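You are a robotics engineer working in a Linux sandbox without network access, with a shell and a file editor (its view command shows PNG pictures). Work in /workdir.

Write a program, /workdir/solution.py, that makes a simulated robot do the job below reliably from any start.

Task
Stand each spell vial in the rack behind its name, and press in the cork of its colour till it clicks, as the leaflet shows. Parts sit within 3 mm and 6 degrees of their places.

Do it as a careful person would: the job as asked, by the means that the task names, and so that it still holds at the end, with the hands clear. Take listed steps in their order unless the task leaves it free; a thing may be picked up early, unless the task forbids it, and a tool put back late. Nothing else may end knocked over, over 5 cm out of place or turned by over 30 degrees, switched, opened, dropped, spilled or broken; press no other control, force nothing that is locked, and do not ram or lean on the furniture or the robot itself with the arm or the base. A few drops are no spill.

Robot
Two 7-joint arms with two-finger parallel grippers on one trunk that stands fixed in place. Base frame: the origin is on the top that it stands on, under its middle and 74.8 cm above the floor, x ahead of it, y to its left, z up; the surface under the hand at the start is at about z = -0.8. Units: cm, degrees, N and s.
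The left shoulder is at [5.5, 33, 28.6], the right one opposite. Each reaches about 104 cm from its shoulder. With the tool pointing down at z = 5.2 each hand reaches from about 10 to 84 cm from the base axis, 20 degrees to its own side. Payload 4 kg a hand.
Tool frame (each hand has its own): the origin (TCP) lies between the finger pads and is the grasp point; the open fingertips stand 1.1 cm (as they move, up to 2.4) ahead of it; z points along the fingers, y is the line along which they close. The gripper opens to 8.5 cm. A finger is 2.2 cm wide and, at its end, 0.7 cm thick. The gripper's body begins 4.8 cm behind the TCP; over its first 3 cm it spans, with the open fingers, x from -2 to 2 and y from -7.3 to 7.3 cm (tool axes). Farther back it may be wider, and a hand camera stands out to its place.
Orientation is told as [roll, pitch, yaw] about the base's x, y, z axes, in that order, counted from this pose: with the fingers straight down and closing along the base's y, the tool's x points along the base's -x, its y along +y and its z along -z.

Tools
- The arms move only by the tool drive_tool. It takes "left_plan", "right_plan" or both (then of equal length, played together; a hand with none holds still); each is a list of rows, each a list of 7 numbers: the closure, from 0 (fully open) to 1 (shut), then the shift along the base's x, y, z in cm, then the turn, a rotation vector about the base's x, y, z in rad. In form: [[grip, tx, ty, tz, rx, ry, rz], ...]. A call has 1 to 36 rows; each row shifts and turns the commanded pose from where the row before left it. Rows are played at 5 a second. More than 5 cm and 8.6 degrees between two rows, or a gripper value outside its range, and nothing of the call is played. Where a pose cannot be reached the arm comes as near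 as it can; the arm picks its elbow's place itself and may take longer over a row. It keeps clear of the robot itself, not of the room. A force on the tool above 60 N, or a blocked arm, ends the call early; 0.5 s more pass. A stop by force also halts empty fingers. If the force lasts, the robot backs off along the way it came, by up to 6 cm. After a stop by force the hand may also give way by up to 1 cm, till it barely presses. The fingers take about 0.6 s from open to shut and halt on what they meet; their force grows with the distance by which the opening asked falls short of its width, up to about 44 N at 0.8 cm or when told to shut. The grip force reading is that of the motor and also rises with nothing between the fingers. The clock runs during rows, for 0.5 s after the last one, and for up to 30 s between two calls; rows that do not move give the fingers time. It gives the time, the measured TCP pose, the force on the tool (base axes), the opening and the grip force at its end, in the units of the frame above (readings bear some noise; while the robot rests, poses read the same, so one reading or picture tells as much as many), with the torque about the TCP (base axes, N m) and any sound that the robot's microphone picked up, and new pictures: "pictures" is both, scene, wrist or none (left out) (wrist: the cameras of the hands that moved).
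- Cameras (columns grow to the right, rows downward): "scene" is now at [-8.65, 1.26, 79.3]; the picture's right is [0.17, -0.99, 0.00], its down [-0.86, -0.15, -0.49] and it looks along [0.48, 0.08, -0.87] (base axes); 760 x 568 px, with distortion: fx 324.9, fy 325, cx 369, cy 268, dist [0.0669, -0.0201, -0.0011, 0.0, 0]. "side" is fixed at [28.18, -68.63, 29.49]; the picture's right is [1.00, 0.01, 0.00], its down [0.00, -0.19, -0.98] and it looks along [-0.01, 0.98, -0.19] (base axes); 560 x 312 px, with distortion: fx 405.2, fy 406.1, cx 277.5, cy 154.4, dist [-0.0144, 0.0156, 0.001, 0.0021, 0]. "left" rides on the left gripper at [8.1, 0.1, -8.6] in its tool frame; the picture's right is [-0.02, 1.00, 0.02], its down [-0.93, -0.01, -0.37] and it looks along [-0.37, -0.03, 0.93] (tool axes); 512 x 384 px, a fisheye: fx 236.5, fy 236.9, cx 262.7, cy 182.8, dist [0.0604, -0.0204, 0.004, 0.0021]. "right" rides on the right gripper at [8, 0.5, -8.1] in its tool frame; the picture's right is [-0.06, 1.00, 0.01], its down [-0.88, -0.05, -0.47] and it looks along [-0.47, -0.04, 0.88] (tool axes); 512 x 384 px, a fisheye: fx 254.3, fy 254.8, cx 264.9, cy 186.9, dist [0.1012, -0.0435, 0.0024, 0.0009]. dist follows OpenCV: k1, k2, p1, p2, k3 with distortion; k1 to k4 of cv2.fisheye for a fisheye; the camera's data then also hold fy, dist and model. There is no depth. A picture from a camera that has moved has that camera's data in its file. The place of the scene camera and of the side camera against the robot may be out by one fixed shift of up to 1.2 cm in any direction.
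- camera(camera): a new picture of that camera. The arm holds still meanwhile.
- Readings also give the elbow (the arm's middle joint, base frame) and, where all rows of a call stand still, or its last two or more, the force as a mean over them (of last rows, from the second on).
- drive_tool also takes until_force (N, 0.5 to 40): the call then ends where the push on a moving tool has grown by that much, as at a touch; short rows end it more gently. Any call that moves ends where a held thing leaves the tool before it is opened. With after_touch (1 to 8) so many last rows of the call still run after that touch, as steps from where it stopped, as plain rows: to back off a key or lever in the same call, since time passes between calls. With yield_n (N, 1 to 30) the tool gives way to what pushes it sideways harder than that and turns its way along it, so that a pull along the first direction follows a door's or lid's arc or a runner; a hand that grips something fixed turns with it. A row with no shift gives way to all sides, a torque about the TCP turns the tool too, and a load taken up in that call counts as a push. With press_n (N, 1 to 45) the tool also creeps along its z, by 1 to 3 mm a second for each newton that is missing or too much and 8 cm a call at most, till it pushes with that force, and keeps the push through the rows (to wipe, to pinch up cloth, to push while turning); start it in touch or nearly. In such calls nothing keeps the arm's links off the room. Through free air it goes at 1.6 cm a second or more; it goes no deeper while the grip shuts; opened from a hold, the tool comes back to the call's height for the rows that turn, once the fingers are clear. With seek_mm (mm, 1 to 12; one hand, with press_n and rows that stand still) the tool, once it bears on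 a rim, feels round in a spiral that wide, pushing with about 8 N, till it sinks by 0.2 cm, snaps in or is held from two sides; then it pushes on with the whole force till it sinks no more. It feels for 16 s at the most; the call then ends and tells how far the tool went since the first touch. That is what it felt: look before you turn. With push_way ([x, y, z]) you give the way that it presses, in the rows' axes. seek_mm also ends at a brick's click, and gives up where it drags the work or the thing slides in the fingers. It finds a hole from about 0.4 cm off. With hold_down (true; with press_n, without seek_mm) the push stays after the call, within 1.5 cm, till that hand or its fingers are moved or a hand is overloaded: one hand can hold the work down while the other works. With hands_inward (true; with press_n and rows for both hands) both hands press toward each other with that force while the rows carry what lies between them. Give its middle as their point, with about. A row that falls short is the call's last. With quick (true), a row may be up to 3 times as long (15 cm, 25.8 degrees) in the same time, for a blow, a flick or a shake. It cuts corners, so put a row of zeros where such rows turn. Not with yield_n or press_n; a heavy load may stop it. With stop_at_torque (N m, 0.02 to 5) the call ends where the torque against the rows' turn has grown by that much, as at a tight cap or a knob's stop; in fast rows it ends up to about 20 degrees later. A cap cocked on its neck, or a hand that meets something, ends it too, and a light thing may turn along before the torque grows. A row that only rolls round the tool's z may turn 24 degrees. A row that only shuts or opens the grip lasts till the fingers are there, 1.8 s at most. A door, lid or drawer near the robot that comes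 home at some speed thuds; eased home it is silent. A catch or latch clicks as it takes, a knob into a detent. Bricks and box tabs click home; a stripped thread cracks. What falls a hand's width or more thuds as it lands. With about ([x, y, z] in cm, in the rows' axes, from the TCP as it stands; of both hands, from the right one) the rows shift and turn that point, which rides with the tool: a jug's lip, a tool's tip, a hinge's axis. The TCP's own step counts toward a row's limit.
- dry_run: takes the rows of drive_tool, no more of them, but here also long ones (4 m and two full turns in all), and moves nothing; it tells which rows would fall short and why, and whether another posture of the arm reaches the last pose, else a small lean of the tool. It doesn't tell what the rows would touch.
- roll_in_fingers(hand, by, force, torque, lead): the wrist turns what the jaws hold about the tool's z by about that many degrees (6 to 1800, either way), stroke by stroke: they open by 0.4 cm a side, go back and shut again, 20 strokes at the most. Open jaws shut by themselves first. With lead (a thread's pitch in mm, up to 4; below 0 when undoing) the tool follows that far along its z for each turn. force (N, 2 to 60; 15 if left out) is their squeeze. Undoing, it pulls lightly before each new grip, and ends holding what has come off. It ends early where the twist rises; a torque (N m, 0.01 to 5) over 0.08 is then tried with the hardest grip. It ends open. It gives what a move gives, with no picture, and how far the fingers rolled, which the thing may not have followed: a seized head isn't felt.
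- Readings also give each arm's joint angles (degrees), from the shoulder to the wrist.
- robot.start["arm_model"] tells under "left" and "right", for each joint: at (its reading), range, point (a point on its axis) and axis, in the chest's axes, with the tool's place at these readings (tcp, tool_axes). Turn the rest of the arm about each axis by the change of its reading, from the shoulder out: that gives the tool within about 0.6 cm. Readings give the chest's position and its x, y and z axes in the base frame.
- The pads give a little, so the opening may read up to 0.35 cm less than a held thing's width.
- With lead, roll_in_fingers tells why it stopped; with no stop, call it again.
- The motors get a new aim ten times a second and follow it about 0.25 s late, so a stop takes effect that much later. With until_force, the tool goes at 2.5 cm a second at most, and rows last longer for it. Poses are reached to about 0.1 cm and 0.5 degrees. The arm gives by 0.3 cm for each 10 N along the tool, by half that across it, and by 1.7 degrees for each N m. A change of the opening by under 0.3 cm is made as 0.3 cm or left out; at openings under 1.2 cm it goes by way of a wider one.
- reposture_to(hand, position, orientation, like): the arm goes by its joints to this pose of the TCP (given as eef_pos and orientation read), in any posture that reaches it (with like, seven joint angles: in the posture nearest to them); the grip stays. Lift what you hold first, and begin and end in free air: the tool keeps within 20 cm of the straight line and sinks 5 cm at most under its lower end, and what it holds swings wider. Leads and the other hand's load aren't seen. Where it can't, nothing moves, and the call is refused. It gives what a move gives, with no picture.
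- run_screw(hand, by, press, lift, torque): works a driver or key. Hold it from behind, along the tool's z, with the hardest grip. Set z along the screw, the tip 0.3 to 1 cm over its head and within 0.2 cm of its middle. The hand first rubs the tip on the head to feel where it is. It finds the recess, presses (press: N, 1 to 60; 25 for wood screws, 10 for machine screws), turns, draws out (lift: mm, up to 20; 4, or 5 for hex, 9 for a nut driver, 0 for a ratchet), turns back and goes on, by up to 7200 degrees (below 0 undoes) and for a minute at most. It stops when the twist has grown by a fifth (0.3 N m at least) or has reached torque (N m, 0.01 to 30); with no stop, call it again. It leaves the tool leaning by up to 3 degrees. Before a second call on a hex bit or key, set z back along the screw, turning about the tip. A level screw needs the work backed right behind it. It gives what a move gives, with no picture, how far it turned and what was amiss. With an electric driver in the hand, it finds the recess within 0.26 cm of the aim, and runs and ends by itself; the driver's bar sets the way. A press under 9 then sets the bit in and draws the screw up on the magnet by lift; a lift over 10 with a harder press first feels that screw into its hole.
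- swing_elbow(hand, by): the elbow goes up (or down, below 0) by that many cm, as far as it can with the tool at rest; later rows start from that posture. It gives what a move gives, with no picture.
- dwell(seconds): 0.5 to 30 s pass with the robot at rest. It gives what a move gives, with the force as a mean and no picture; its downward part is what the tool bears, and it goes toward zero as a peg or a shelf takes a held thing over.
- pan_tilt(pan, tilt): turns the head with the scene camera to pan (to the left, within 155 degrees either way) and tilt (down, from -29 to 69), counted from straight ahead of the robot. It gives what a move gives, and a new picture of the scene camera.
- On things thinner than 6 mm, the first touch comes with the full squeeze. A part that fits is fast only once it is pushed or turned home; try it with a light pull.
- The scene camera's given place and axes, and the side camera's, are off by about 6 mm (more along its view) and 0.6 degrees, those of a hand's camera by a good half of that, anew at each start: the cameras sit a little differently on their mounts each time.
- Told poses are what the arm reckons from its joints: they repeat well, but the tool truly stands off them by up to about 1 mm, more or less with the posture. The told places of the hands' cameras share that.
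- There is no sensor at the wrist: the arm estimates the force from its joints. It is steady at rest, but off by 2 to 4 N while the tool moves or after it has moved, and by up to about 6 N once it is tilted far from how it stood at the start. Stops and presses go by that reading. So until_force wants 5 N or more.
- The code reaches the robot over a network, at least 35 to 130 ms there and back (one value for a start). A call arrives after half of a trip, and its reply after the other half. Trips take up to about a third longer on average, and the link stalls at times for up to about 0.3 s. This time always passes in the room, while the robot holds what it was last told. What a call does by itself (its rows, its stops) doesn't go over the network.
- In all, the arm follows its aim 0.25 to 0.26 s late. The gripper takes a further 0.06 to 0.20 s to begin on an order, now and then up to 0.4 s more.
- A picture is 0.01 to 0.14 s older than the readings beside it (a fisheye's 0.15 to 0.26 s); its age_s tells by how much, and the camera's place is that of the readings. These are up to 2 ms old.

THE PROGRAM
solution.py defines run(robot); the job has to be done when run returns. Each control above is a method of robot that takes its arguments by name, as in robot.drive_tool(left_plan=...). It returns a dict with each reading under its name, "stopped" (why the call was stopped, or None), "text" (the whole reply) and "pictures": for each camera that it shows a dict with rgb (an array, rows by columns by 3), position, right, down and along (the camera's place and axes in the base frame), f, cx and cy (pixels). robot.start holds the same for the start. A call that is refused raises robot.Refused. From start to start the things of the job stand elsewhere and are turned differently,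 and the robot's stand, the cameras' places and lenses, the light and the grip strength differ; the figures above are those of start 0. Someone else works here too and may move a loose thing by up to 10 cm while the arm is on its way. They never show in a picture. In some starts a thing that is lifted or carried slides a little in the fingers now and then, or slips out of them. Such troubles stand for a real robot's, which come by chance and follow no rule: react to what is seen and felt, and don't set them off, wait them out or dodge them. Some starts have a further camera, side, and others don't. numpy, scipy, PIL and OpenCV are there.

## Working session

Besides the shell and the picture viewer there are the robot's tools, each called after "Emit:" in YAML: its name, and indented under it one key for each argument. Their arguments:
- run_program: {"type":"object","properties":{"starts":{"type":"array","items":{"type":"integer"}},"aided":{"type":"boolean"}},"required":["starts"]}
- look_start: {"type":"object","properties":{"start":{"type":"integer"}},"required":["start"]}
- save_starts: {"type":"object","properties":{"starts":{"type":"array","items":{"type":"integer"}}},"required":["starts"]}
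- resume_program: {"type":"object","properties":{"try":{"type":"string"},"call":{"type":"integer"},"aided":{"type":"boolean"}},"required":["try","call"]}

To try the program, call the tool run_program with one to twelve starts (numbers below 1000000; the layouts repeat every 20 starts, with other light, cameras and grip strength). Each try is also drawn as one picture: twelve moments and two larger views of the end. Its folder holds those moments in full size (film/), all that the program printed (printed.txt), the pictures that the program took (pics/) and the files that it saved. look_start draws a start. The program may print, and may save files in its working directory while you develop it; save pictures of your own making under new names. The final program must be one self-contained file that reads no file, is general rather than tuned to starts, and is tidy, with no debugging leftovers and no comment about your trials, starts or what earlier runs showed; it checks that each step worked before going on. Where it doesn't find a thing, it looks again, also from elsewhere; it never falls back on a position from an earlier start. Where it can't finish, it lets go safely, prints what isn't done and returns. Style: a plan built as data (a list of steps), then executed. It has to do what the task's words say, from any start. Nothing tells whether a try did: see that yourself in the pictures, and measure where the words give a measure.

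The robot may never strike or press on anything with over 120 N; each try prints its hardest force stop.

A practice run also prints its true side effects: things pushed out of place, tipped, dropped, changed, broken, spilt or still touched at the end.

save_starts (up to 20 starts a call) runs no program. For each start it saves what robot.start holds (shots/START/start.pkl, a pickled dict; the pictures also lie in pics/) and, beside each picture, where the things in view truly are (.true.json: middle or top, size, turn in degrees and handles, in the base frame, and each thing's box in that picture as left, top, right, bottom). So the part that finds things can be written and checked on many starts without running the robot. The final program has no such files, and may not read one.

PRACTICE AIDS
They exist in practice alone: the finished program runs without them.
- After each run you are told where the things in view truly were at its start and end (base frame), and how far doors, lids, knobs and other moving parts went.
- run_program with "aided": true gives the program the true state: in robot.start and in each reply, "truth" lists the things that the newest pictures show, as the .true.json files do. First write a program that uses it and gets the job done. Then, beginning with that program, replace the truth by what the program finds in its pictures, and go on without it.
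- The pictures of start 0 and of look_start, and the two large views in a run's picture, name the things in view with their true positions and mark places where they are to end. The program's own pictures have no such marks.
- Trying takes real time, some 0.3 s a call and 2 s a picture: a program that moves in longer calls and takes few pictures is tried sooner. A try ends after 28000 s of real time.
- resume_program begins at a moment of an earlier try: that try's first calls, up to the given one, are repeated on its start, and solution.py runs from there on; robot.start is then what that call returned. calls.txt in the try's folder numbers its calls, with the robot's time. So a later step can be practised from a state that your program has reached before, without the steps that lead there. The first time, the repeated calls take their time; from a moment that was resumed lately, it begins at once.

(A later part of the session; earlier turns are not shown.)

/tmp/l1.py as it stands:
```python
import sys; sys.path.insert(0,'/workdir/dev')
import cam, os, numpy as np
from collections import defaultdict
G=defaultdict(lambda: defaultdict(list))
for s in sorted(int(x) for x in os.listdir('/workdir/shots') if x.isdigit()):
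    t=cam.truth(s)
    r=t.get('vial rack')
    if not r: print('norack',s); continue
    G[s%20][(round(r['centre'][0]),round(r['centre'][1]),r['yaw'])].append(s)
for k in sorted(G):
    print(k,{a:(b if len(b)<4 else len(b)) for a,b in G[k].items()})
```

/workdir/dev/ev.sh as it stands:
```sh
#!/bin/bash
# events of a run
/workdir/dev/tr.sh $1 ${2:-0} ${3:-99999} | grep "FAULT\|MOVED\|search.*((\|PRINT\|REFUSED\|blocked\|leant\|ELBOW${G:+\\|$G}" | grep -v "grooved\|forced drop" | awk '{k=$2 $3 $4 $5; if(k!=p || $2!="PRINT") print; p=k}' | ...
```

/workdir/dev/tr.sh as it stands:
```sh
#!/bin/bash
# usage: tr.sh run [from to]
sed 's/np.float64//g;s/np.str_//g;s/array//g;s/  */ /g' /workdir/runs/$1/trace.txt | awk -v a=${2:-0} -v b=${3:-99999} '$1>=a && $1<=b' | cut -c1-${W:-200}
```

Emit:
run_program:
  starts: [987645,1145,360005,222224,1085,31400]
  aided: true

```text
start 987645: the program ran to its end; ended at 925 s after 462 calls; force stops 0; side effects: none; picture: runs/043_start987645/film.png
truly, at the start (base frame, cm): salt vial middle [13.8, 45.5, 2.8], turned 117.0 degrees; ash vial middle [37.4, 3.3, 2.8], turned 92.0 degrees; sage vial middle [22.0, 40.7, 2.8], turned -163.0 degrees; rose vial middle [18.7, -1.2, 2.8], turned -64.0 degrees; lavender vial middle [31.4, 50.3, 2.8], turned -96.0 degrees; marigold vial middle [32.2, 1.8, 2.8], turned 131.0 degrees; black cork middle [16.0, 16.3, 0.2], turned -68.0 degrees; white cork middle [14.5, 34.9, 0.2], turned -61.0 degrees; green cork middle [20.4, 9.5, 0.2], turned -81.0 degrees; red cork middle [14.1, 30.2, 0.2], turned -93.0 degrees; purple cork middle [39.6, 23.9, 0.2], turned -111.0 degrees; yellow cork middle [38.9, 18.0, 0.2], turned -96.0 degrees; vial rack middle [31.2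, 22.5, 0.8], turned -91.0 degrees; leaflet middle [53.1, 29.8, 12.3], turned -77.0 degrees; candle cup middle [37.5, -28.5, 0.2], turned -105.0 degrees; votive candle middle [50.7, -29.7, 0.8], turned -22.0 degrees
truly, at the end (base frame, cm): salt vial middle [33.1, 34.9, 3.8], turned 56.0 degrees; ash vial middle [33.0, 30.0, 3.8], turned 33.0 degrees; sage vial middle [32.8, 24.9, 3.8], turned -122.0 degrees; rose vial middle [32.7, 19.9, 3.8], turned -122.0 degrees; lavender vial middle [32.6, 15.0, 3.8], turned -35.0 degrees; marigold vial middle [32.5, 10.0, 3.8], turned -162.0 degrees; black cork middle [33.1, 34.9, 7.7], turned -29.0 degrees; white cork middle [33.0, 30.0, 7.7], turned 159.0 degrees; green cork middle [32.8, 24.9, 7.7], turned -130.0 degrees; red cork middle [32.7, 19.9, 7.7], turned -131.0 degrees; purple cork middle [32.6, 15.0, 7.7], turned -167.0 degrees; yellow cork middle [32.5, 10.0, 7.7], turned -157.0 degrees
All vials stand corked in the rack.

start 1145: the program ran to its end; ended at 878 s after 466 calls; force stops 0; side effects: none; picture: runs/043_start1145/film.png
truly, at the start (base frame, cm): salt vial middle [13.8, 45.5, 2.9], turned 117.0 degrees; ash vial middle [37.4, 3.2, 2.9], turned 92.0 degrees; sage vial middle [22.0, 40.7, 2.9], turned -163.0 degrees; rose vial middle [18.7, -1.2, 2.9], turned -64.0 degrees; lavender vial middle [31.4, 50.3, 2.9], turned -96.0 degrees; marigold vial middle [32.2, 1.8, 2.9], turned 131.0 degrees; black cork middle [16.0, 16.3, 0.3], turned -68.0 degrees; white cork middle [14.5, 34.9, 0.3], turned -61.0 degrees; green cork middle [20.4, 9.5, 0.3], turned -81.0 degrees; red cork middle [14.1, 30.2, 0.3], turned -93.0 degrees; purple cork middle [39.6, 23.9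, 0.3], turned -111.0 degrees; yellow cork middle [38.9, 18.0, 0.3], turned -96.0 degrees; vial rack middle [31.2, 22.4, 0.9], turned -91.0 degrees; leaflet middle [53.1, 29.8, 12.4], turned -77.0 degrees; candle cup middle [37.5, -28.5, 0.3], turned -105.0 degrees
truly, at the end (base frame, cm): salt vial middle [33.1, 34.9, 3.9], turned 49.0 degrees; ash vial middle [33.0, 29.9, 3.9], turned 36.0 degrees; sage vial middle [32.9, 24.9, 3.9], turned -126.0 degrees; rose vial middle [32.7, 19.9, 3.9], turned -123.0 degrees; lavender vial middle [32.6, 14.9, 3.9], turned -35.0 degrees; marigold vial middle [32.5, 9.9, 3.9], turned -169.0 degrees; black cork middle [33.1, 34.9, 7.7], turned -38.0 degrees; white cork middle [33.0, 29.9, 7.7], turned -115.0 degrees; green cork middle [32.9, 24.9, 7.7], turned -132.0 degrees; red cork middle [32.7, 19.9, 7.7], turned -144.0 degrees; purple cork middle [32.6, 14.9, 7.7], turned -169.0 degrees; yellow cork middle [32.5, 9.9, 7.7], turned -161.0 degrees
All vials stand corked in the rack.

start 360005: the program ran to its end; ended at 1271 s after 656 calls; force stops 0; side effects: none; picture: runs/043_start360005/film.png
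truly, at the start (base frame, cm): salt vial middle [13.8, 45.5, 2.8], turned 117.0 degrees; ash vial middle [37.4, 3.2, 2.8], turned 92.0 degrees; sage vial middle [22.0, 40.7, 2.8], turned -163.0 degrees; rose vial middle [18.7, -1.2, 2.8], turned -64.0 degrees; lavender vial middle [31.4, 50.3, 2.8], turned -96.0 degrees; marigold vial middle [32.2, 1.8, 2.8], turned 131.0 degrees; black cork middle [16.0, 16.3, 0.2], turned -68.0 degrees; white cork middle [14.5, 34.9, 0.2], turned -61.0 degrees; green cork middle [20.4, 9.5, 0.2], turned -81.0 degrees; red cork middle [14.1, 30.2, 0.2], turned -93.0 degrees; purple cork middle [39.6, 23.9, 0.2], turned -111.0 degrees; yellow cork middle [38.9, 18.0, 0.2], turned -96.0 degrees; leaflet middle [53.1, 29.8, 12.3], turned -77.0 degrees; vial rack middle [31.2, 22.4, 0.8], turned -91.0 degrees; candle cup middle [37.5, -28.5, 0.2], turned -105.0 degrees; votive candle middle [50.7, -29.7, 0.8], turned -22.0 degrees
truly, at the end (base frame, cm): salt vial middle [33.1, 34.9, 3.8], turned 44.0 degrees; ash vial middle [33.0, 29.9, 3.8], turned 32.0 degrees; sage vial middle [32.8, 24.9, 3.8], turned -122.0 degrees; rose vial middle [32.7, 19.9, 3.8], turned -124.0 degrees; lavender vial middle [32.6, 14.9, 3.8], turned -28.0 degrees; marigold vial middle [32.5, 9.9, 3.8], turned -169.0 degrees; black cork middle [33.1, 34.9, 7.6], turned -29.0 degrees; white cork middle [33.0, 29.9, 7.6], turned 169.0 degrees; green cork middle [32.8, 24.9, 7.6], turned -128.0 degrees; red cork middle [32.7, 19.9, 7.6], turned -122.0 degrees; purple cork middle [32.6, 14.9, 7.6], turned -174.0 degrees; yellow cork middle [32.5, 9.9, 7.6], turned -146.0 degrees
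All vials stand corked in the rack.

start 222224: the program ran to its end; ended at 720 s after 352 calls; force stops 0; side effects: none; picture: runs/043_start222224/film.png
truly, at the start (base frame, cm): salt vial middle [6.4, 22.3, 3.6], turned -53.0 degrees; ash vial middle [27.9, -22.8, 3.6], turned -79.0 degrees; sage vial middle [14.0, 31.5, 3.6], turned 15.0 degrees; rose vial middle [18.7, -16.3, 3.6], turned -116.0 degrees; lavender vial middle [28.0, 26.7, 3.6], turned -134.0 degrees; marigold vial middle [37.9, -15.8, 3.6], turned -104.0 degrees; black cork middle [15.9, 7.8, 1.1], turned -93.0 degrees; white cork middle [20.4, 25.9, 1.1], turned -162.0 degrees; green cork middle [11.4, -4.3, 1.1], turned -58.0 degrees; red cork middle [13.5, 16.9, 1.1], turned -115.0 degrees; purple cork middle [36.7, 4.2, 1.1], turned -54.0 degrees; yellow cork middle [35.8, -4.0, 1.1], turned -51.0 degrees; leaflet middle [53.1, 4.9, 13.1], turned -90.0 degrees; vial rack middle [26.9, 6.2, 1.7], turned -92.0 degrees
truly, at the end (base frame, cm): salt vial middle [29.0, 18.7, 4.6], turned -100.0 degrees; ash vial middle [28.8, 13.7, 4.6], turned -17.0 degrees; sage vial middle [28.6, 8.7, 4.6], turned 54.0 degrees; rose vial middle [28.4, 3.7, 4.6], turned -57.0 degrees; lavender vial middle [28.1, -1.3, 4.6], turned 158.0 degrees; marigold vial middle [27.9, -6.3, 4.6], turned -155.0 degrees; black cork middle [29.0, 18.7, 8.5], turned -147.0 degrees; white cork middle [28.8, 13.7, 8.5], turned -138.0 degrees; green cork middle [28.6, 8.7, 8.5], turned -126.0 degrees; red cork middle [28.4, 3.7, 8.5], turned -168.0 degrees; purple cork middle [28.1, -1.3, 8.5], turned -59.0 degrees; yellow cork middle [27.9, -6.3, 8.5], turned -116.0 degrees
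All vials stand corked in the rack.

start 1085: the program ran to its end; ended at 1010 s after 544 calls; force stops 0; side effects: none; picture: runs/043_start1085/film.png
truly, at the start (base frame, cm): salt vial middle [13.8, 45.5, 2.8], turned 117.0 degrees; ash vial middle [37.4, 3.2, 2.8], turned 92.0 degrees; sage vial middle [22.0, 40.7, 2.8], turned -163.0 degrees; rose vial middle [18.7, -1.2, 2.8], turned -64.0 degrees; lavender vial middle [31.4, 50.3, 2.8], turned -96.0 degrees; marigold vial middle [32.2, 1.8, 2.8], turned 131.0 degrees; black cork middle [16.0, 16.3, 0.2], turned -68.0 degrees; white cork middle [14.5, 34.9, 0.2], turned -61.0 degrees; green cork middle [20.4, 9.5, 0.2], turned -81.0 degrees; red cork middle [14.1, 30.2, 0.2], turned -93.0 degrees; purple cork middle [39.6, 23.9, 0.2], turned -111.0 degrees; yellow cork middle [38.9, 18.0, 0.2], turned -96.0 degrees; vial rack middle [31.2, 22.4, 0.8], turned -91.0 degrees; leaflet middle [53.1, 29.8, 12.3], turned -77.0 degrees; candle cup middle [37.5, -28.5, 0.2], turned -105.0 degrees
truly, at the end (base frame, cm): salt vial middle [33.0, 34.9, 3.8], turned 41.0 degrees; ash vial middle [32.9, 29.9, 3.8], turned 34.0 degrees; sage vial middle [32.8, 24.9, 3.8], turned -123.0 degrees; rose vial middle [32.7, 19.9, 3.8], turned -123.0 degrees; lavender vial middle [32.6, 14.9, 3.8], turned -36.0 degrees; marigold vial middle [32.5, 9.9, 3.8], turned -168.0 degrees; black cork middle [33.0, 34.9, 7.7], turned -32.0 degrees; white cork middle [32.9, 29.9, 7.7], turned -149.0 degrees; green cork middle [32.8, 24.9, 7.7], turned -131.0 degrees; red cork middle [32.7, 19.9, 7.7], turned 10.0 degrees; purple cork middle [32.6, 14.9, 7.7], turned -168.0 degrees; yellow cork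 middle [32.5, 9.9, 7.7], turned -156.0 degrees
All vials stand corked in the rack.

start 31400: the program ran to its end; ended at 652 s after 360 calls; force stops 0; side effects: none; picture: runs/043_start31400/film.png
truly, at the start (base frame, cm): salt vial middle [28.2, 35.5, 2.9], turned -138.0 degrees; ash vial middle [46.6, -9.9, 2.9], turned -94.0 degrees; sage vial middle [20.3, 30.4, 2.9], turned 67.0 degrees; rose vial middle [17.6, 1.4, 2.9], turned 91.0 degrees; lavender vial middle [48.6, 35.0, 2.9], turned -146.0 degrees; marigold vial middle [38.4, -16.5, 2.9], turned 162.0 degrees; black cork middle [18.8, 13.3, 0.4], turned -99.0 degrees; white cork middle [39.6, 28.3, 0.4], turned -112.0 degrees; green cork middle [26.7, -8.1, 0.4], turned -114.0 degrees; red cork middle [27.9, 4.6, 0.4], turned -86.0 degrees; purple cork middle [46.1, 13.9, 0.4], turned -90.0 degrees; yellow cork middle [44.5, 4.4, 0.4], turned 30.0 degrees; vial rack middle [36.7, 9.5, 1.0], turned -97.0 degrees; leaflet middle [63.5, 3.8, 12.4], turned -97.0 degrees
truly, at the end (base frame, cm): salt vial middle [39.8, 21.7, 3.9], turned 170.0 degrees; ash vial middle [39.2, 16.7, 3.9], turned -158.0 degrees; sage vial middle [38.6, 11.8, 3.9], turned -120.0 degrees; rose vial middle [38.0, 6.8, 3.9], turned 27.0 degrees; lavender vial middle [37.4, 1.9, 3.9], turned -56.0 degrees; marigold vial middle [36.7, -3.1, 3.9], turned -141.0 degrees; black cork middle [39.8, 21.7, 7.8], turned -152.0 degrees; white cork middle [39.2, 16.7, 7.8], turned -93.0 degrees; green cork middle [38.6, 11.8, 7.8], turned -172.0 degrees; red cork middle [38.0, 6.8, 7.8], turned -139.0 degrees; purple cork middle [37.4, 1.9, 7.8], turned -132.0 degrees; yellow cork middle [36.7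, -3.1, 7.8], turned -22.0 degrees
All vials stand corked in the rack.
```

Emit:
save_starts:
  starts: [3005,3025,3045,3065,3085,3105,3125,3145,3165,3185,3205,3225,3245,3265,3285,3305,3325,3345,3365,3385]

```text
shots/3005: start.pkl, pics/000_scene.true.json, pics/000_right.true.json, pics/000_left.true.json, pics/000_side.true.json
shots/3025: start.pkl, pics/000_scene.true.json, pics/000_right.true.json, pics/000_left.true.json, pics/000_side.true.json
shots/3045: start.pkl, pics/000_scene.true.json, pics/000_right.true.json, pics/000_left.true.json, pics/000_side.true.json
shots/3065: start.pkl, pics/000_scene.true.json, pics/000_right.true.json, pics/000_left.true.json, pics/000_side.true.json
shots/3085: start.pkl, pics/000_scene.true.json, pics/000_right.true.json, pics/000_left.true.json, pics/000_side.true.json
shots/3105: start.pkl, pics/000_scene.true.json, pics/000_right.true.json, pics/000_left.true.json, pics/000_side.true.json
shots/3125: start.pkl, pics/000_scene.true.json, pics/000_right.true.json, pics/000_left.true.json, pics/000_side.true.json
shots/3145: start.pkl, pics/000_scene.true.json, pics/000_right.true.json, pics/000_left.true.json, pics/000_side.true.json
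shots/3165: start.pkl, pics/000_scene.true.json, pics/000_right.true.json, pics/000_left.true.json, pics/000_side.true.json
shots/3185: start.pkl, pics/000_scene.true.json, pics/000_right.true.json, pics/000_left.true.json, pics/000_side.true.json
shots/3205: start.pkl, pics/000_scene.true.json, pics/000_right.true.json, pics/000_left.true.json, pics/000_side.true.json
shots/3225: start.pkl, pics/000_scene.true.json, pics/000_right.true.json, pics/000_left.true.json, pics/000_side.true.json
shots/3245: start.pkl, pics/000_scene.true.json, pics/000_right.true.json, pics/000_left.true.json, pics/000_side.true.json
shots/3265: start.pkl, pics/000_scene.true.json, pics/000_right.true.json, pics/000_left.true.json, pics/000_side.true.json
shots/3285: start.pkl, pics/000_scene.true.json, pics/000_right.true.json, pics/000_left.true.json, pics/000_side.true.json
shots/3305: start.pkl, pics/000_scene.true.json, pics/000_right.true.json, pics/000_left.true.json, pics/000_side.true.json
shots/3325: start.pkl, pics/000_scene.true.json, pics/000_right.true.json, pics/000_left.true.json, pics/000_side.true.json
shots/3345: start.pkl, pics/000_scene.true.json, pics/000_right.true.json, pics/000_left.true.json, pics/000_side.true.json
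shots/3365: start.pkl, pics/000_scene.true.json, pics/000_right.true.json, pics/000_left.true.json, pics/000_side.true.json
shots/3385: start.pkl, pics/000_scene.true.json, pics/000_right.true.json, pics/000_left.true.json, pics/000_side.true.json
```

```bash
cd /workdir && cat src/[1-6]*.py > solution.py; python /tmp/l1.py | grep '^5 '; for s in 987645 1145 360005 222224 1085 31400; do echo "== $s"; dev/ev.sh 043_start$s; done; cat dev/harness.py
```

```text
5 {(27, -5, -136.0): 25, (31, 22, -91.0): 7}
== 987645
 163.8 search lavender vial 1.9s [31.3, 50.4, 4.3], 0, 0, 0.0, err [-0.1 0.06 0.02] tilt 0
 163.8 search sage vial 1.9s [21.9, 40.8, 4.3], 0, 0, 0.0, err [-0.09 0.09 0.02] tilt 0
 231.5 search marigold cork 1.4s [38.9, 18.1, 0.8], 0, 0, 0.0, err [0.04 0.07 0.07] tilt 0
 260.7 search sage cork 3.1s [20.4, 9.5, 0.8], 0, 0, 0.0, err [-0.02 0.02 0.07] tilt 0
 260.7 search rose vial 3.1s [18.8, -1.3, 4.3], 0, 0, 0.0, err [ 0.11 -0.11 0.02] tilt 0
 292.8 search rose cork 1.4s [14. , 30.2, 0.8], 0, 0, 0.0, err [-0.06 0.04 0.07] tilt 0
 321.9 search marigold vial 2.1s [32.2, 1.8, 4.3], 0, 0, 0.0, err [ 0.04 -0.02 0.02] tilt 0
 656.7 PRINT fit: no arm has a clear way there
 924.8 PRINT All vials stand corked in the rack.
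 924.8 ELBOW most outward 12.1
== 1145
 159.6 search sage vial 2.0s [22. , 40.7, 4.4], 0, 0, 0.0, err [0.04 0.05 0.03] tilt 0
 159.6 search lavender vial 2.0s [31.4, 50.3, 4.4], 0, 0, 0.0, err [ 0.05 -0.05 0.03] tilt 0
 223.0 search marigold cork 1.2s [39. , 17.9, 0.9], 0, 0, 0.0, err [ 0.1 -0.06 0.08] tilt 0
 251.1 search sage cork 3.4s [20.4, 9.4, 0.9], 0, 0, 0.0, err [-0.01 -0.05 0.08] tilt 0
 251.1 search rose vial 3.4s [18.7, -1.3, 4.4], 0, 0, 0.0, err [-0.02 -0.1 0.03] tilt 0
 281.8 search ash cork 1.9s [14.5, 34.8, 0.9], 0, 0, 0.31, err [-0.01 -0.11 0.08] tilt 0
 281.8 search rose cork 1.9s [14.1, 30.2, 0.9], 0, 0, 0.0, err [-0. -0.02 0.08] tilt 0
 316.6 search marigold vial 1.7s [32.2, 1.7, 4.4], 0, 0, 0.0, err [-0.02 -0.07 0.03] tilt 0
 639.4 PRINT fit: no arm has a clear way there
 667.7 search rose cork 1.3s [ 9.3, 13.7, 0.9], 0, 0, 0.0, err [-0.13 0.06 0.08] tilt 0
 877.5 PRINT All vials stand corked in the rack.
 877.5 ELBOW most outward 11.0
== 360005
 159.3 search sage vial 2.5s [22.2, 40.6, 4.2], 0, 0, 0.0, err [ 0.15 -0.06 -0.08] tilt 0
 159.3 search lavender vial 2.5s [31.6, 50.2, 4.2], 0, 0, 0.0, err [ 0.24 -0.07 -0.08] tilt 0
 232.4 search marigold cork 1.3s [39.1, 17.9, 0.7], 0, 0, 0.0, err [ 0.24 -0.14 -0.03] tilt 0
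 260.6 search sage cork 3.1s [20.5, 9.4, 0.7], 0, 0, 0.0, err [ 0.14 -0.08 -0.03] tilt 0
 260.6 search rose vial 3.1s [18.7, -1.3, 4.2], 0, 0, 0.0, err [ 0.03 -0.13 -0.08] tilt 0
 292.1 search ash cork 1.9s [14.6, 34.8, 0.7], 0, 0, 0.35, err [ 0.08 -0.13 -0.03] tilt 0
 292.1 search rose cork 1.9s [14.3, 30.1, 0.7], 0, 0, 0.0, err [ 0.22 -0.12 -0.03] tilt 0
 322.2 search marigold vial 1.9s [32.3, 1.7, 4.2], 0, 0, 0.0, err [ 0.08 -0.15 -0.08] tilt 0
 656.1 PRINT fit: no arm has a clear way there
 680.6 search sage cork 1.2s [20.5, 9.4, 0.7], 0, 0, 0.0, err [ 0.14 -0.08 -0.03] tilt 0
 687.2 MOVED white cork [3.2, 13.8, 0.2] -> [3.8, 7.5, 0.3] tilt 90 f.pick
 687.2 PRINT fit: the white cork is not where it was
 753.6 search ash cork 4.9s [3.8, 7.9, 0.3], 90, 90, 0.84, err [-0.04 -0.1 -0.03] tilt 90
 768.9 PRINT fit: the white cork is not where it was
 816.6 search ash cork 4.8s [3.8, 8. , 0.3], 90, 94, 0.76, err [ 0.03 -0.05 -0.03] tilt 90
 877.2 search ash cork 4.7s [18.6, 22.2, 0.4], 65, -116, 0.94, err [ 0.1 -0.08 -0.02] tilt 65
 887.5 search rose cork 1.3s [12.3, 10.6, 0.7], 0, 0, 0.0, err [ 0.09 -0.12 -0.03] tilt 0
 914.5 PRINT fit: no arm has a clear way there
 971.4 search ash cork 4.9s [18.6, 22.2, 0.4], 65, -116, 0.94, err [ 0.05 -0.17 -0.02] tilt 65
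 985.0 search sage cork 1.3s [20.5, 9.4, 0.7], 0, 0, 0.0, err [ 0.14 -0.08 -0.03] tilt 0
 985.0 search rose cork 1.3s [12.3, 10.6, 0.7], 0, 0, 0.0, err [ 0.09 -0.12 -0.03] tilt 0
1049.1 search ash cork 5.0s [21.3, 22.5, 0.7], 0, 0, 1.06, err [ 0.08 -0.08 -0.03] tilt 0
1057.9 search lavender cork 1.4s [39.8, 23.8, 0.7], 0, 0, 0.0, err [ 0.2 -0.08 -0.03] tilt 0
1057.9 search marigold cork 1.4s [39.1, 17.9, 0.7], 0, 0, 0.0, err [ 0.24 -0.14 -0.03] tilt 0
1271.1 PRINT All vials stand corked in the rack.
1271.1 ELBOW most outward 11.0
== 222224
 152.5 search ash cork 1.5s [20.3, 26. , 1.6], 0, 0, 0.0, err [-0.08 0.07 -0.03] tilt 0
 198.0 search marigold vial 2.0s [ 38.1, -15.8, 5.1], 0, 0, 0.0, err [0.18 0.01 0.02] tilt 0
 256.4 search lavender vial 1.7s [28. , 26.8, 5.1], 0, 0, 0.0, err [-0.02 0.11 0.02] tilt 0
 329.8 search marigold vial 2.0s [ 38.1, -15.8, 5.1], 0, 0, 0.0, err [0.18 0.01 0.02] tilt 0
 376.6 search rose cork 1.4s [13.5, 16.9, 1.6], 0, 0, 0.0, err [-0.03 0. -0.03] tilt 0
 481.0 search rose cork 1.4s [13.5, 16.9, 1.6], 0, 0, 0.0, err [-0.03 0. -0.03] tilt 0
 605.6 MOVED purple cork [36.7, 4.2, 1.1] -> [38.1, 12.2, 1.1] tilt 0 f.pick
 605.6 PRINT fit: the purple cork is not where it was
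 617.8 search lavender cork 4.5s [38.1, 12.2, 1.6], 0, 0, 1.08, err [-0.03 0.05 -0.03] tilt 0
 628.6 search marigold cork 1.3s [35.9, -4. , 1.6], 0, 0, 0.0, err [ 0.14 -0.03 -0.03] tilt 0
 719.8 PRINT All vials stand corked in the rack.
 719.8 ELBOW most outward 1.7
== 1085
 157.4 search lavender vial 1.7s [31.5, 50.2, 4.3], 0, 0, 0.0, err [ 0.09 -0.05 0. ] tilt 0
 157.4 search sage vial 1.7s [22. , 40.7, 4.3], 0, 0, 0.0, err [0.02 0.03 0. ] tilt 0
 219.7 search marigold cork 1.5s [39. , 17.9, 0.8], 0, 0, 0.0, err [ 0.06 -0.06 0.05] tilt 0
 247.5 search sage cork 3.2s [20.4, 9.4, 0.8], 0, 0, 0.0, err [-0.04 -0.06 0.05] tilt 0
 247.5 search rose vial 3.2s [18.8, -1.3, 4.3], 0, 0, 0.0, err [ 0.06 -0.11 0. ] tilt 0
 277.2 search ash cork 1.8s [14.4, 34.7, 0.8], 0, 0, 0.0, err [-0.06 -0.16 0.05] tilt 0
 277.2 search rose cork 1.8s [14. , 30.1, 0.8], 0, 0, 0.0, err [-0.07 -0.05 0.05] tilt 0
 306.2 search marigold vial 2.1s [32.2, 1.7, 4.3], 0, 0, 0.0, err [-0. -0.08 0. ] tilt 0
 613.6 PRINT fit: the red cork is not where it was
 627.6 PRINT fit: no arm has a clear way there
 656.0 search sage cork 1.4s [20.4, 9.4, 0.8], 0, 0, 0.0, err [-0.04 -0.06 0.05] tilt 0
 790.5 search rose cork 4.4s [12.3, 12.1, 0.4], 90, -25, 0.9, err [-0.02 -0.11 0.05] tilt 90
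 878.2 search rose cork 4.6s [15.1, 13.7, 0.8], 0, 0, 0.97, err [-0.04 -0.04 0.05] tilt 0
1009.6 PRINT All vials stand corked in the rack.
1009.6 ELBOW most outward 11.0
== 31400
 175.5 search sage cork 1.3s [26.7, -8.2, 0.9], 0, 0, 0.0, err [-0. -0.08 -0.01] tilt 0
 239.5 search sage cork 1.6s [26.7, -8.2, 0.9], 0, 0, 0.0, err [-0. -0.08 -0.01] tilt 0
 239.5 search rose cork 1.6s [27.9, 4.5, 0.9], 0, 0, 0.0, err [ 0. -0.06 -0.01] tilt 0
 397.7 search rose cork 1.5s [27.9, 4.5, 0.9], 0, 0, 0.0, err [ 0. -0.06 -0.01] tilt 0
 439.5 search lavender cork 1.3s [46.1, 13.9, 0.9], 0, 0, 0.0, err [ 0.04 0.01 -0.01] tilt 0
 519.0 search marigold cork 1.4s [44.5, 4.3, 0.9], 0, 0, 0.0, err [ 0.03 -0.07 -0.01] tilt 0
 651.5 PRINT All vials stand corked in the rack.
 651.5 ELBOW most outward 6.7


# ================= practice harness (not part of the final program)
import pickle as _pk, sys as _sys, time as _time
_LOG, _TR, _OUT, _J = [], {}, [], []
_ELB = []
_FAULTS = dict(globals().get("_FAULTS", {}))


def _say(*a):
    t = _J[0].link.readings.get("time") if _J else 0
    _OUT.append(f"{t:6.1f} " + " ".join(map(str, a)))


def _stack():
    f, out, item = _sys._getframe(2), [], None
    while f:
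        if isinstance(f.f_locals.get("self"), Job):
            out.append(f.f_code.co_name)
            item = item or f.f_locals.get("item") or f.f_locals.get("cork")
        f = f.f_back
    return ".".join(out[::-1]), (tuple(item) if item else None)


def _true(item):
    t = _TR.get(title(item)[4:])
    return t and (np.array(t["centre"], float), t["tilt"], t["yaw"])


def _err(item, part):
    t = _true(item)
    return "" if not t else f"err {(part.at(HEIGHT[item.kind] / 2) - t[0]).round(2)} tilt {t[1]}"


_call = Link.call


def _logged(self, control, **a):
    try:
        r = _call(self, control, **a)
    except Trouble as e:
        _say("REFUSED", e)
        raise
    tag = _stack()
    ex = [l for l in r["text"].split("\n") if not l.startswith(("left_", "right_", "chest", "head", "time", "left joints", "right joints"))]
    ex = [e for e in ex if e != "every row is in reach" and "changed by as much as was asked" not in e]
    if control == "swing_elbow":
        ex = [e for e in ex if "out of reach" not in e]
    _ELB.append(max((np.array(r[a.hand + "_elbow"]) - a.shoulder) @ heading(75 * a.side) for a in _J[0].arms[1:]) if "left_elbow" in r else -99)
    if ex:
        _say("   ", control, tag[0], [e[:260] for e in ex])
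    if r["pictures"]:
        for t in r.get("truth") or []:
            o = _TR.get(t["name"])
            held = _J[0].arm.load is not None or tag[0].endswith("let_go")
            if o and np.linalg.norm(np.subtract(o["centre"], t["centre"])) > .35 and not (held and tag[1] and title(Item(*tag[1]))[4:] == t["name"]):
                _say("MOVED", t["name"], o["centre"], "->", t["centre"], "tilt", t["tilt"], "yaw", t["yaw"], tag[0])
            _TR[t["name"]] = t
        _LOG.append(dict(r, pictures={c: {k: v for k, v in p.items() if k != "rgb"} for c, p in r["pictures"].items()}, tag=tag,
                         readings={k: v for k, v in self.readings.items() if k.startswith(("left", "right"))},
                         cameras={a.hand: (a.camera.mount, a.camera.gains) for a in _J[0].arms}))
    return r


Link.call = _logged


def _wrap(cls, name, after):
    inner = getattr(cls, name)

    def f(self, *a, **k):
        t0 = _time.process_time()
        r = inner(self, *a, **k)
        after(self, r, _time.process_time() - t0, *a, **k)
        return r
    setattr(cls, name, f)


def _after_learn(b, r, dt, views):
    t = _TR.get("vial rack")
    _say("learn", b.rack, "true", t and (t["centre"], t["yaw"], t["foot_top_z"]), "sides", b.sides.round(), len(views), "views", "%.1fs" % dt)
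    _say("   ", *[(f"{100 * ratings(views, b.loose[i])[i.name]:.0f}" + (f"/{apart(_true(i)[0], b.loose[i].core):.1f}" if _true(i) else "")) if i in b.loose else "MISS" for i in VIALS + CORKS])


def _after_search(b, r, dt, items, views, middle, reach, least, on_rack=False):
    if reach in (9, 20, 22, 45):
        for i in items:
            p = b.loose.get(i)
            _say("search", i.name, i.kind, "%.1fs" % dt, p and (p.core.round(1), p.lean, round(bearing(p.axis)), round(ratings(views, p)[i.name], 2), _err(i, p)))


def _after_pick(j, r, dt, item):
    a = j.arm
    _say("picked", item.name, item.kind, a.hand, a.pose.pos.round(1), round(a.pose.yaw), round(a.pose.tilt), "gap", a.reading("finger_gap"), "q", np.round(a.reading("joint angles")))
    fault = _FAULTS.pop(tuple(item), None)
    if fault:
        fault(j, item)


_wrap(Bench, "learn", _after_learn)
_wrap(Bench, "search", _after_search)
_wrap(Bench, "confirm", lambda b, p, dt, i, views, *a, **k: _say("   confirm", len(_LOG), i.name, i.kind, "%.2f" % belief(views[-1:], p, i.name), _err(i, p)))
_wrap(Job, "pick", _after_pick)
_wrap(Job, "check_load", lambda j, s, dt, i, v: _say("   load", len(_LOG), "slide %.2f" % s, _err(i, j.arm.pose.to_base(j.arm.load)), "gap", j.arm.reading("finger_gap")))
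_wrap(Job, "check_seated", lambda j, s, dt, i, v, *a: _say("   seated", len(_LOG), "%.2f" % belief([v], refine([v], j.bench.seat(i), i.name, .3), i.name), _err(i, j.bench.seat(i))))
_wrap(Arm, "touch", lambda a, r, dt, path: _say("   touch", r, "above end %.2f" % (a.pose.pos[2] - path[-1].pos[2]), a.reading("contact_force")))
_wrap(Arm, "fold", lambda a, r, dt, az, bends: _say("   fold", a.hand, bends, np.round(a.reading("joint angles"))))
_wrap(Job, "__init__", lambda j, *a: _J.append(j))
_run, _print = run, print


def print(*a):
    _say("PRINT", *a)
    if "All" in str(a) or "Not done" in str(a):
        _print(*[str(x)[:110] for x in a])


def run(robot):
    for t in robot.start.get("truth") or []:
        _TR[t["name"]] = t
    try:
        _run(robot)
    finally:
        _say("ELBOW most outward %.1f" % max(_ELB))
        _pk.dump(_LOG, open("log.pkl", "wb"))
        open("trace.txt", "w").write("\n".join(_OUT) + "\n")


def belief(views, part, name):
    return beliefs(views, part)[name]
```

```bash
cd /workdir && W=220 dev/tr.sh 043_start1085 570 800; echo; W=220 dev/tr.sh 043_start360005 600 920
```

```text
 595.8 confirm 52 rose cork 1.04 err [-0.06 0.01 0.05] tilt 0
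 601.5 confirm 53 rose cork 0.70 err [-0.01 -0.03 0.05] tilt 0
 604.1 picked rose cork right [14.4 29.8 5.3] 136 -25 gap 2.56 q [ 88. 55. 31. 81. -63. 56. -74.]
 607.6 load 54 slide 0.00 err [ 0.02 -0.01 -0.01] tilt 1 gap 2.56
 610.7 drive_tool fit.put_down ['stopped in row 13 (right hand): the held thing left the tool; the commanded pose is now the measured one']
 610.7 touch True above end 1.29 [-1.2, 0.0, 1.8]
 613.6 PRINT fit: the red cork is not where it was
 619.8 confirm 56 ash cork 1.15 err [-0.07 -0.07 0.05] tilt 0
 625.0 confirm 57 ash cork 0.57 err [-0.05 -0.05 0.05] tilt 0
 627.6 picked ash cork right [15. 34.7 5.3] 176 -25 gap 2.56 q [ 78. 73. 24. 34. -47. 87. -65.]
 627.6 PRINT fit: no arm has a clear way there
 633.9 load 58 slide 0.00 err [ 0.01 -0. 0.03] tilt 0 gap 2.56
 638.0 touch True above end 0.81 [-0.4, 0.9, 2.4]
 640.7 confirm 59 ash cork 1.13 err [0. 0.03 0.05] tilt 0
 656.0 search sage cork 1.4s (([20.4, 9.4, 0.8]), 0, 0, (0.0), 'err [-0.04 -0.06 0.05] tilt 0')
 656.0 confirm 60 ash cork 1.10 err [0.02 0.03 0.05] tilt 0
 662.5 confirm 61 ash cork 1.16 err [0.05 0.02 0.05] tilt 0
 665.1 picked ash cork right [ 6.2 16.7 5.4] 0 0 gap 2.6 q [88. 43. -3. 95. 2. 42. 89.]
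 674.3 load 62 slide 0.00 err [-0.01 -0.08 -0.03] tilt 1 gap 2.6
 676.8 load 63 slide 0.00 err [ 0.04 -0.09 0. ] tilt 1 gap 2.6
 679.7 touch True above end 1.02 [-1.2, 0.8, 2.0]
 682.4 seated 64 1.14 err [ 0.06 0.07 -0.15] tilt 0
 685.9 seated 65 1.07 err [ 0.05 0.1 -0.15] tilt 0
 690.5 touch True above end 1.14 [-0.4, 1.4, 0.2]
 697.2 drive_tool press ['heard: snap']
 703.1 confirm 66 sage cork 0.94 err [0.08 0.04 0.05] tilt 0
 708.3 confirm 67 sage cork 0.98 err [0.06 0.03 0.05] tilt 0
 710.9 picked sage cork right [20.5 9.6 5.4] 0 0 gap 2.56 q [ 72. 38. 2. 105. -2. 36. 111.]
 715.2 load 68 slide 0.00 err [ 0.01 -0.04 0.03] tilt 0 gap 2.56
 717.6 load 69 slide 0.00 err [ 0.07 -0.07 -0.04] tilt 1 gap 2.56
 720.4 touch True above end 0.94 [-0.7, 0.7, 0.0]
 723.3 seated 70 0.90 err [ 0.03 -0.02 -0.15] tilt 0
 726.6 seated 71 0.91 err [ 0.03 0.01 -0.15] tilt 0
 731.1 touch True above end 1.16 [-1.1, 0.0, 2.0]
 738.8 drive_tool press ['heard: snap']
 744.3 fold right (0.0, 85.0, 108.0) [ 43. -0. 3. 85. -0. 108. 130.]
 748.3 fold right (0.0, 12.0, 110.0) [ 41. 0. 1. 12. -0. 110. 130.]
 752.2 fold left (0.0, 85.0, 108.0) [ 37. 0. -3. 85. 0. 108. 130.]
 754.4 fold left (15.0, 85.0, 80.0) [ 22. 15. -1. 85. 0. 80. 130.]
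 790.5 search rose cork 4.4s (([12.3, 12.1, 0.4]), 90, -25, (0.9), 'err [-0.02 -0.11 0.05] tilt 90')

 622.3 confirm 52 rose cork 1.08 err [ 0.04 -0.14 -0.03] tilt 0
 628.0 confirm 53 rose cork 0.76 err [ 0.05 -0.12 -0.03] tilt 0
 630.5 picked rose cork right [14.5 29.6 5.3] 128 -25 gap 2.56 q [ 90. 54. 32. 85. -65. 51. -80.]
 634.8 load 54 slide 0.00 err [ 0.06 -0.06 -0.07] tilt 0 gap 2.56
 638.8 touch True above end 0.80 [-2.4, -1.6, 2.4]
 641.8 confirm 55 rose cork 0.99 err [ 0.09 -0.12 -0.03] tilt 0
 647.0 confirm 56 ash cork 1.05 err [ 0.09 -0.13 -0.03] tilt 0
 652.9 confirm 57 ash cork 0.43 err [-0. -0.11 -0.03] tilt 0
 656.1 picked ash cork right [15.2 34.6 5.2] 176 -25 gap 2.52 q [ 78. 73. 25. 34. -48. 87. -64.]
 656.1 PRINT fit: no arm has a clear way there
 661.5 load 58 slide 0.00 err [ 0.04 -0.07 0.01] tilt 0 gap 2.52
 665.6 touch True above end 0.80 [0.4, -1.4, 1.7]
 668.6 confirm 59 ash cork 0.89 err [ 0.06 -0.06 -0.03] tilt 0
 680.6 search sage cork 1.2s (([20.5, 9.4, 0.7]), 0, 0, (0.0), 'err [ 0.14 -0.08 -0.03] tilt 0')
 680.6 confirm 60 ash cork 0.97 err [ 0.12 -0.07 -0.03] tilt 0
 687.2 MOVED white cork [3.2, 13.8, 0.2] -> [3.8, 7.5, 0.3] tilt 90 yaw 3.0 fit.f.pick
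 687.2 PRINT fit: the white cork is not where it was
 694.2 fold right (0.0, 85.0, 108.0) [ 46. -0. 6. 85. 0. 108. 130.]
 698.2 fold right (0.0, 12.0, 110.0) [ 44. -0. 4. 13. 0. 110. 130.]
 702.3 fold left (0.0, 85.0, 108.0) [ 37. 0. -3. 85. 0. 108. 130.]
 704.5 fold left (15.0, 85.0, 80.0) [ 22. 15. -0. 85. 0. 80. 130.]
 733.2 fold left (0.0, 85.0, 108.0) [ 34. 0. -6. 85. 0. 108. 130.]
 737.2 fold left (0.0, 12.0, 110.0) [ 33. 0. -8. 12. 0. 110. 130.]
 741.2 fold right (0.0, 85.0, 108.0) [ 40. 0. 0. 85. 0. 108. 130.]
 743.5 fold right (15.0, 85.0, 80.0) [ 63. 15. -4. 85. 1. 80. 129.]
 753.6 search ash cork 4.9s (([3.8, 7.9, 0.3]), 90, 90, (0.84), 'err [-0.04 -0.1 -0.03] tilt 90')
 762.5 confirm 65 ash cork 0.74 err [-0.02 -0.09 -0.03] tilt 90
 768.9 PRINT fit: the white cork is not where it was
 816.6 search ash cork 4.8s (([3.8, 8. , 0.3]), 90, 94, (0.76), 'err [ 0.03 -0.05 -0.03] tilt 90')
 829.0 confirm 70 ash cork 0.78 err [-0.02 -0.36 -0.03] tilt 90
 835.4 confirm 71 ash cork 0.43 err [ 0.14 -0.24 -0.03] tilt 90
 838.1 picked ash cork right [3.9 8. 5.2] -111 -15 gap 2.83 q [ 98. 43. 14. 98. -17. 55. -6.]
 846.7 load 72 slide 0.00 err [ 0.02 0.07 -0.15] tilt 61 gap 2.79
 850.9 touch True above end 0.75 [0.3, -0.4, 1.0]
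 877.2 search ash cork 4.7s (([18.6, 22.2, 0.4]), 65, -116, (0.94), 'err [ 0.1 -0.08 -0.02] tilt 65')
 887.5 search rose cork 1.3s (([12.3, 10.6, 0.7]), 0, 0, (0.0), 'err [ 0.09 -0.12 -0.03] tilt 0')
 887.5 confirm 77 ash cork 0.69 err [ 0.1 -0.05 -0.02] tilt 65
 894.5 confirm 78 ash cork 0.75 err [ 0.02 -0. -0.02] tilt 65
 897.3 picked ash cork right [18.5 21.8 5.2] 67 -15 gap 2.56 q [ 70. 44. -14. 98. 30. 27. 144.]
 914.5 PRINT fit: no arm has a clear way there
```

```bash
cd /workdir && ls -t dev | head -20; cat dev/data.py; for f in $(ls -t dev/*.py | head -6); do echo "#### $f"; head -30 $f; done | cut -c1-220 | head -120
```

```text
p8.py
x1.py
o1.py
u1.py
u2.py
harness.py
slides.py
check.py
p7.py
ev.sh
s2.py
s1.py
b6.py
t1.py
data.py
h1.py
r1.py
p6.py
c2.py
c1.py
import pickle,glob,json,cv2,numpy as np,os
def entries(run):
    """list of dict(tag,cam,path,pic(meta),truth,readings)"""
    log=pickle.load(open(run+'/log.pkl','rb'))
    files=[f for f in sorted(glob.glob(run+'/pics/*.png'),key=lambda f:int(os.path.basename(f).split('_')[0])) if not os.path.basename(f).startswith('000')]
    out=[];i=0
    for r in log:
        for c,p in r['pictures'].items():
            if i>=len(files): break
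            assert files[i].endswith(c+'.png'),(files[i],c)
            out.append(dict(tag=r['tag'],cam=c,path=files[i],pic=p,truth={t['name']:t for t in r.get('truth',[])},readings=r['readings'],time=r.get('time'),cameras=r.get('cameras'),n=i+1)); i+=1
    return out
def picture(e): return dict(e['pic'],rgb=cv2.imread(e['path'])[...,::-1].copy())
#### dev/p8.py
# map: where can a lone standing part be taken?
from p1 import *
from multiprocessing import Pool
i=int(sys.argv[1]); kind=sys.argv[2]
def cell(xy):
    job,b=bench_of(i); it=Item('sage',kind); b.loose.clear()
    p=np.array([*xy,b.table+CORE[kind]]); part=Part(kind,p); th=b.things(); sp=part.spheres()
    u,v=b.leaflet.local(p)
    if (np.linalg.norm(th[:,None,:2]-sp[:,:2],axis=2)-th[:,None,3]-sp[:,3])[th[:,2]<b.table+9].min()<1 or v>-1: return ' '
    b.loose[it]=part; b.make_room(p,ELBOW_ROOM)
    for a in job.arms: a.parked=True
    got=next(((arm,path) for arm,path in itertools.islice(transfers(b,job.arms,it),40) if arm.route(ready(arm,b),path[0],b.room(),PICK_GAP)),None)
    if not got: return '#'
    c=got[0].hand[0]
    return c.upper() if abs(got[1][1].tilt)>25 else c
import cam as _c
_t=_c.truth; _c.truth=lambda k:_t(k if k==i else i)
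ys=np.arange(57,-52,-3.); xs=np.arange(51,1,-3.)
with Pool() as P: R=P.map(cell,[(x,y) for x in xs for y in ys],4)
print('    y=57 ... -51')
for k,x in enumerate(xs): print('%3d'%x,''.join(R[k*len(ys):(k+1)*len(ys)]))
#### dev/x1.py
# screen saved starts for extreme light and cameras; also check the head's first look
from lib import *
import json
F={}
for s in range(1000,1160):
    st=pickle.load(open(f'/workdir/shots/{s}/start.pkl','rb')); tr={}
    for f in glob.glob(f'/workdir/shots/{s}/pics/*.true.json'): tr.update({t['name']:t for t in json.load(open(f))['things']})
    rack=true_rack(tr); f={}
    for h in('right','left'):
        v=View(st['pictures'][h],Camera()); m=v.clear>0; g=v.raw.mean(2)
        P=rack.at(*np.meshgrid(np.arange(-24,25,1.),np.arange(-18,-6,1.)),-3.6); ok=v.shows(P)>.99; c=v.colours(P)[ok]; c=c[c[:,0]>60]
        if len(c)>40:
            t=np.median(c,0); f[h+' table']=t.mean(); f[h+' g/r']=t[1]/t[0]; f[h+' b/g']=t[2]/t[1]
        w=np.percentile(v.raw[m],99.5,axis=0); f[h+' white']=w.mean(); f[h+' cast']=(w[0]-w[2])/w.mean()
        f[h+' noise']=np.median(np.abs(g-cv2.GaussianBlur(g,(0,0),1.5))[m&(g>80)])
        e=lambda s:np.percentile(np.hypot(*np.gradient(cv2.GaussianBlur(g,(0,0),s)))[m],99.5); f[h+' sharp']=e(.5)/e(2.5)
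    F[s]=f
for k in ('table','g/r','b/g','white','cast','noise','sharp'):
    o=sorted((round(float(x),2),s) for s,f in F.items() for n,x in f.items() if n.endswith(k)); print(k,o[:3],'median',o[len(o)//2][0],o[-3:])
#### dev/o1.py
# margin of the order reading over all surveys
from lib import *
import json,os
paints=np.array([np.mean(SHADES[COLOUR_OF[n]],axis=0) for n in NAMES]); perms=np.array(list(itertools.permutations(range(6))))[1:]
D=paints[None]-paints[perms]; norm=np.sqrt((D**2).sum((1,2)))
class Done(Exception): pass
_ro=read_order; res=[]
def read_order(views,rack):
    o=_ro(views,rack); pts=rack.at(HOLE_U[:,None]+spread(1.5,.5),np.mean(PATCH_V))
    P=np.nanmedian(np.hstack([np.where(v.shows(pts)[...,None]>.99,v.colours(pts),np.nan) for v in views]),axis=1)
    m=(D*P).sum((1,2))/norm; res.append((round(float(m.min())),run,list(o.values())==list(HOLE_U),perms[m.argmin()].tolist(),P[[1,5]].round().astype(int).tolist())); raise Done
import lib; lib.read_order=read_order
runs={r.split('start')[1]:r for r in sorted(os.listdir('/workdir/runs')) if r[:3]>='005'}
for run in list(runs.values())[int(sys.argv[1])::2]:
    cams={h:Camera() for h in('left','right','scene')}; V=[]; scene=None
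    for f in sorted(glob.glob(f'/workdir/runs/{run}/pics/*.json'),key=lambda f:int(f.split('/')[-1].split('_')[0])):
        n,h=f.split('/')[-1][:-5].split('_')[:2]
        if not int(n) or len(V)==10 or h=='side': continue
        d=json.load(open(f)); d['rgb']=cv2.imread(f[:-4]+'png')[...,::-1]; v=View(d,cams[h])
        if h=='scene': scene=v
        else: V.append(v)
    if scene is None or len(V)<6: continue
    _,rack=spot_rack(scene,Frame(np.array([35,0,RACK_HEIGHT]),-90),35,range(-60,60,3))
    try: Bench(rack,rack,np.zeros((1,4))).learn(V)
    except Done: pass
    except Trouble as e: print(run,e)
print(len(res),'wrong',sum(not r[2] for r in res)); [print(r) for r in sorted(res)[:4]]
#### dev/u1.py
# replay of an unaided run from its saved pictures
import sys; sys.path.insert(0,'/workdir/dev')
from lib import *
import json
def replay(run,twin):
    L=pickle.load(open(f'/workdir/runs/{twin}/log.pkl','rb')); mount={}
    for h in('left','right'):
        e=[e for e in L if h in e['pictures']][3]; r=e['readings']; ro,t,y=r[h+'_orientation']; P=Pose(np.array(r[h+'_eef_pos']),y,t,ro)
        c=e['pictures'][h]; mount[h]=P.axes.T@np.transpose([c['right'],c['down'],c['along']]),(np.array(c['position'])-P.pos)@P.axes
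    cams={h:Camera() for h in mount}; V={}
    for f in sorted(glob.glob(f'/workdir/runs/{run}/pics/*.json')):
        n,h=int(f.split('/')[-1][:3]),f.split('_')[-1][:-5]
        if not n: continue
        d=json.load(open(f)); d['rgb']=cv2.imread(f[:-4]+'png')[...,::-1]
        if h=='scene': scene=View(d,Camera()); continue
        v=V[n]=View(d,cams[h]); ax=np.transpose([d['right'],d['down'],d['along']])@mount[h][0].T; pos=np.array(d['position'])-ax@mount[h][1]
        m,hf,_=hand_boxes(FULL_GAP if len(V)<=10 else PICK_GAP)
        for a,b in zip(m,hf):
            if a[2]>-5: v.hide(pos+(a+CORN*b)@ax.T)
    _,rack=spot_rack(scene,Frame(np.array([35,0,RACK_HEIGHT]),-90),35,range(-180,180,3))
    _,lf=spot_leaflet([scene],Frame(rack.at(0,16,-RACK_HEIGHT),rack.yaw),16,range(-30,31,3),.7)
    b=Bench(rack,lf,body_spheres(Job(FakeRobot(0)).arms)); b.learn(list(V.values())[:10])
    [v.remount() for v in V.values()]
    return b,V
if __name__=='__main__':
  for s,name,ns in((48112,'sage',(307,312)),(618031,'rose',(395,399))):
    b,V=replay(f'022_start{s}',f'023_start{s}'); it=Item(name,'cork'); p0=b.loose[it]; pickle.dump((b,{n:V[n] for n in ns}),open(f'/tmp/b{s}.pkl','wb'))
    print(s,p0,b.first_score[it])
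    for n in ns:
        vs=b.evidence[it]+[V[n]]; b.refresh(it,V[n]); p=b.loose[it]; vs=[v.without(b.things(it)) for v in vs]
#### dev/u2.py
from u1 import *
crops=[]
for s,name,last in((48112,'sage',307),(618031,'rose',395)):
    b,V=replay(f'022_start{s}',f'023_start{s}'); it=Item(name,'cork'); p0=b.loose[it]; ev=b.evidence[it]
    for o in VIALS: b.loose.pop(o); b.seated.add(o)
    for o in CORKS[:CORKS.index(it)]: b.loose.pop(o)
    for n in list(V)[10:]:
        if n>=last: break
        v=V[n]; bl=beliefs([v],p0)[name]
        if bl<FAINT and apart(v.place,p0.core)<30:
            b.search([it],[v],p0.core,5,SURE); p=b.loose[it]
            if p is not p0:
                print(s,n,'belief %.2f'%bl,{k:round(float(x),2) for k,x in ratings([v],p0).items() if x>.3},'->',p.lean,(p.core-p0.core).round(2),'%.2f'%ratings([v],p)[name],(v.place-p0.core).round()); crops.append(crop(
            b.loose[it]=p0; b.last_seen[it]=p0.core
if crops: sheet(crops,6)
#### dev/harness.py
```

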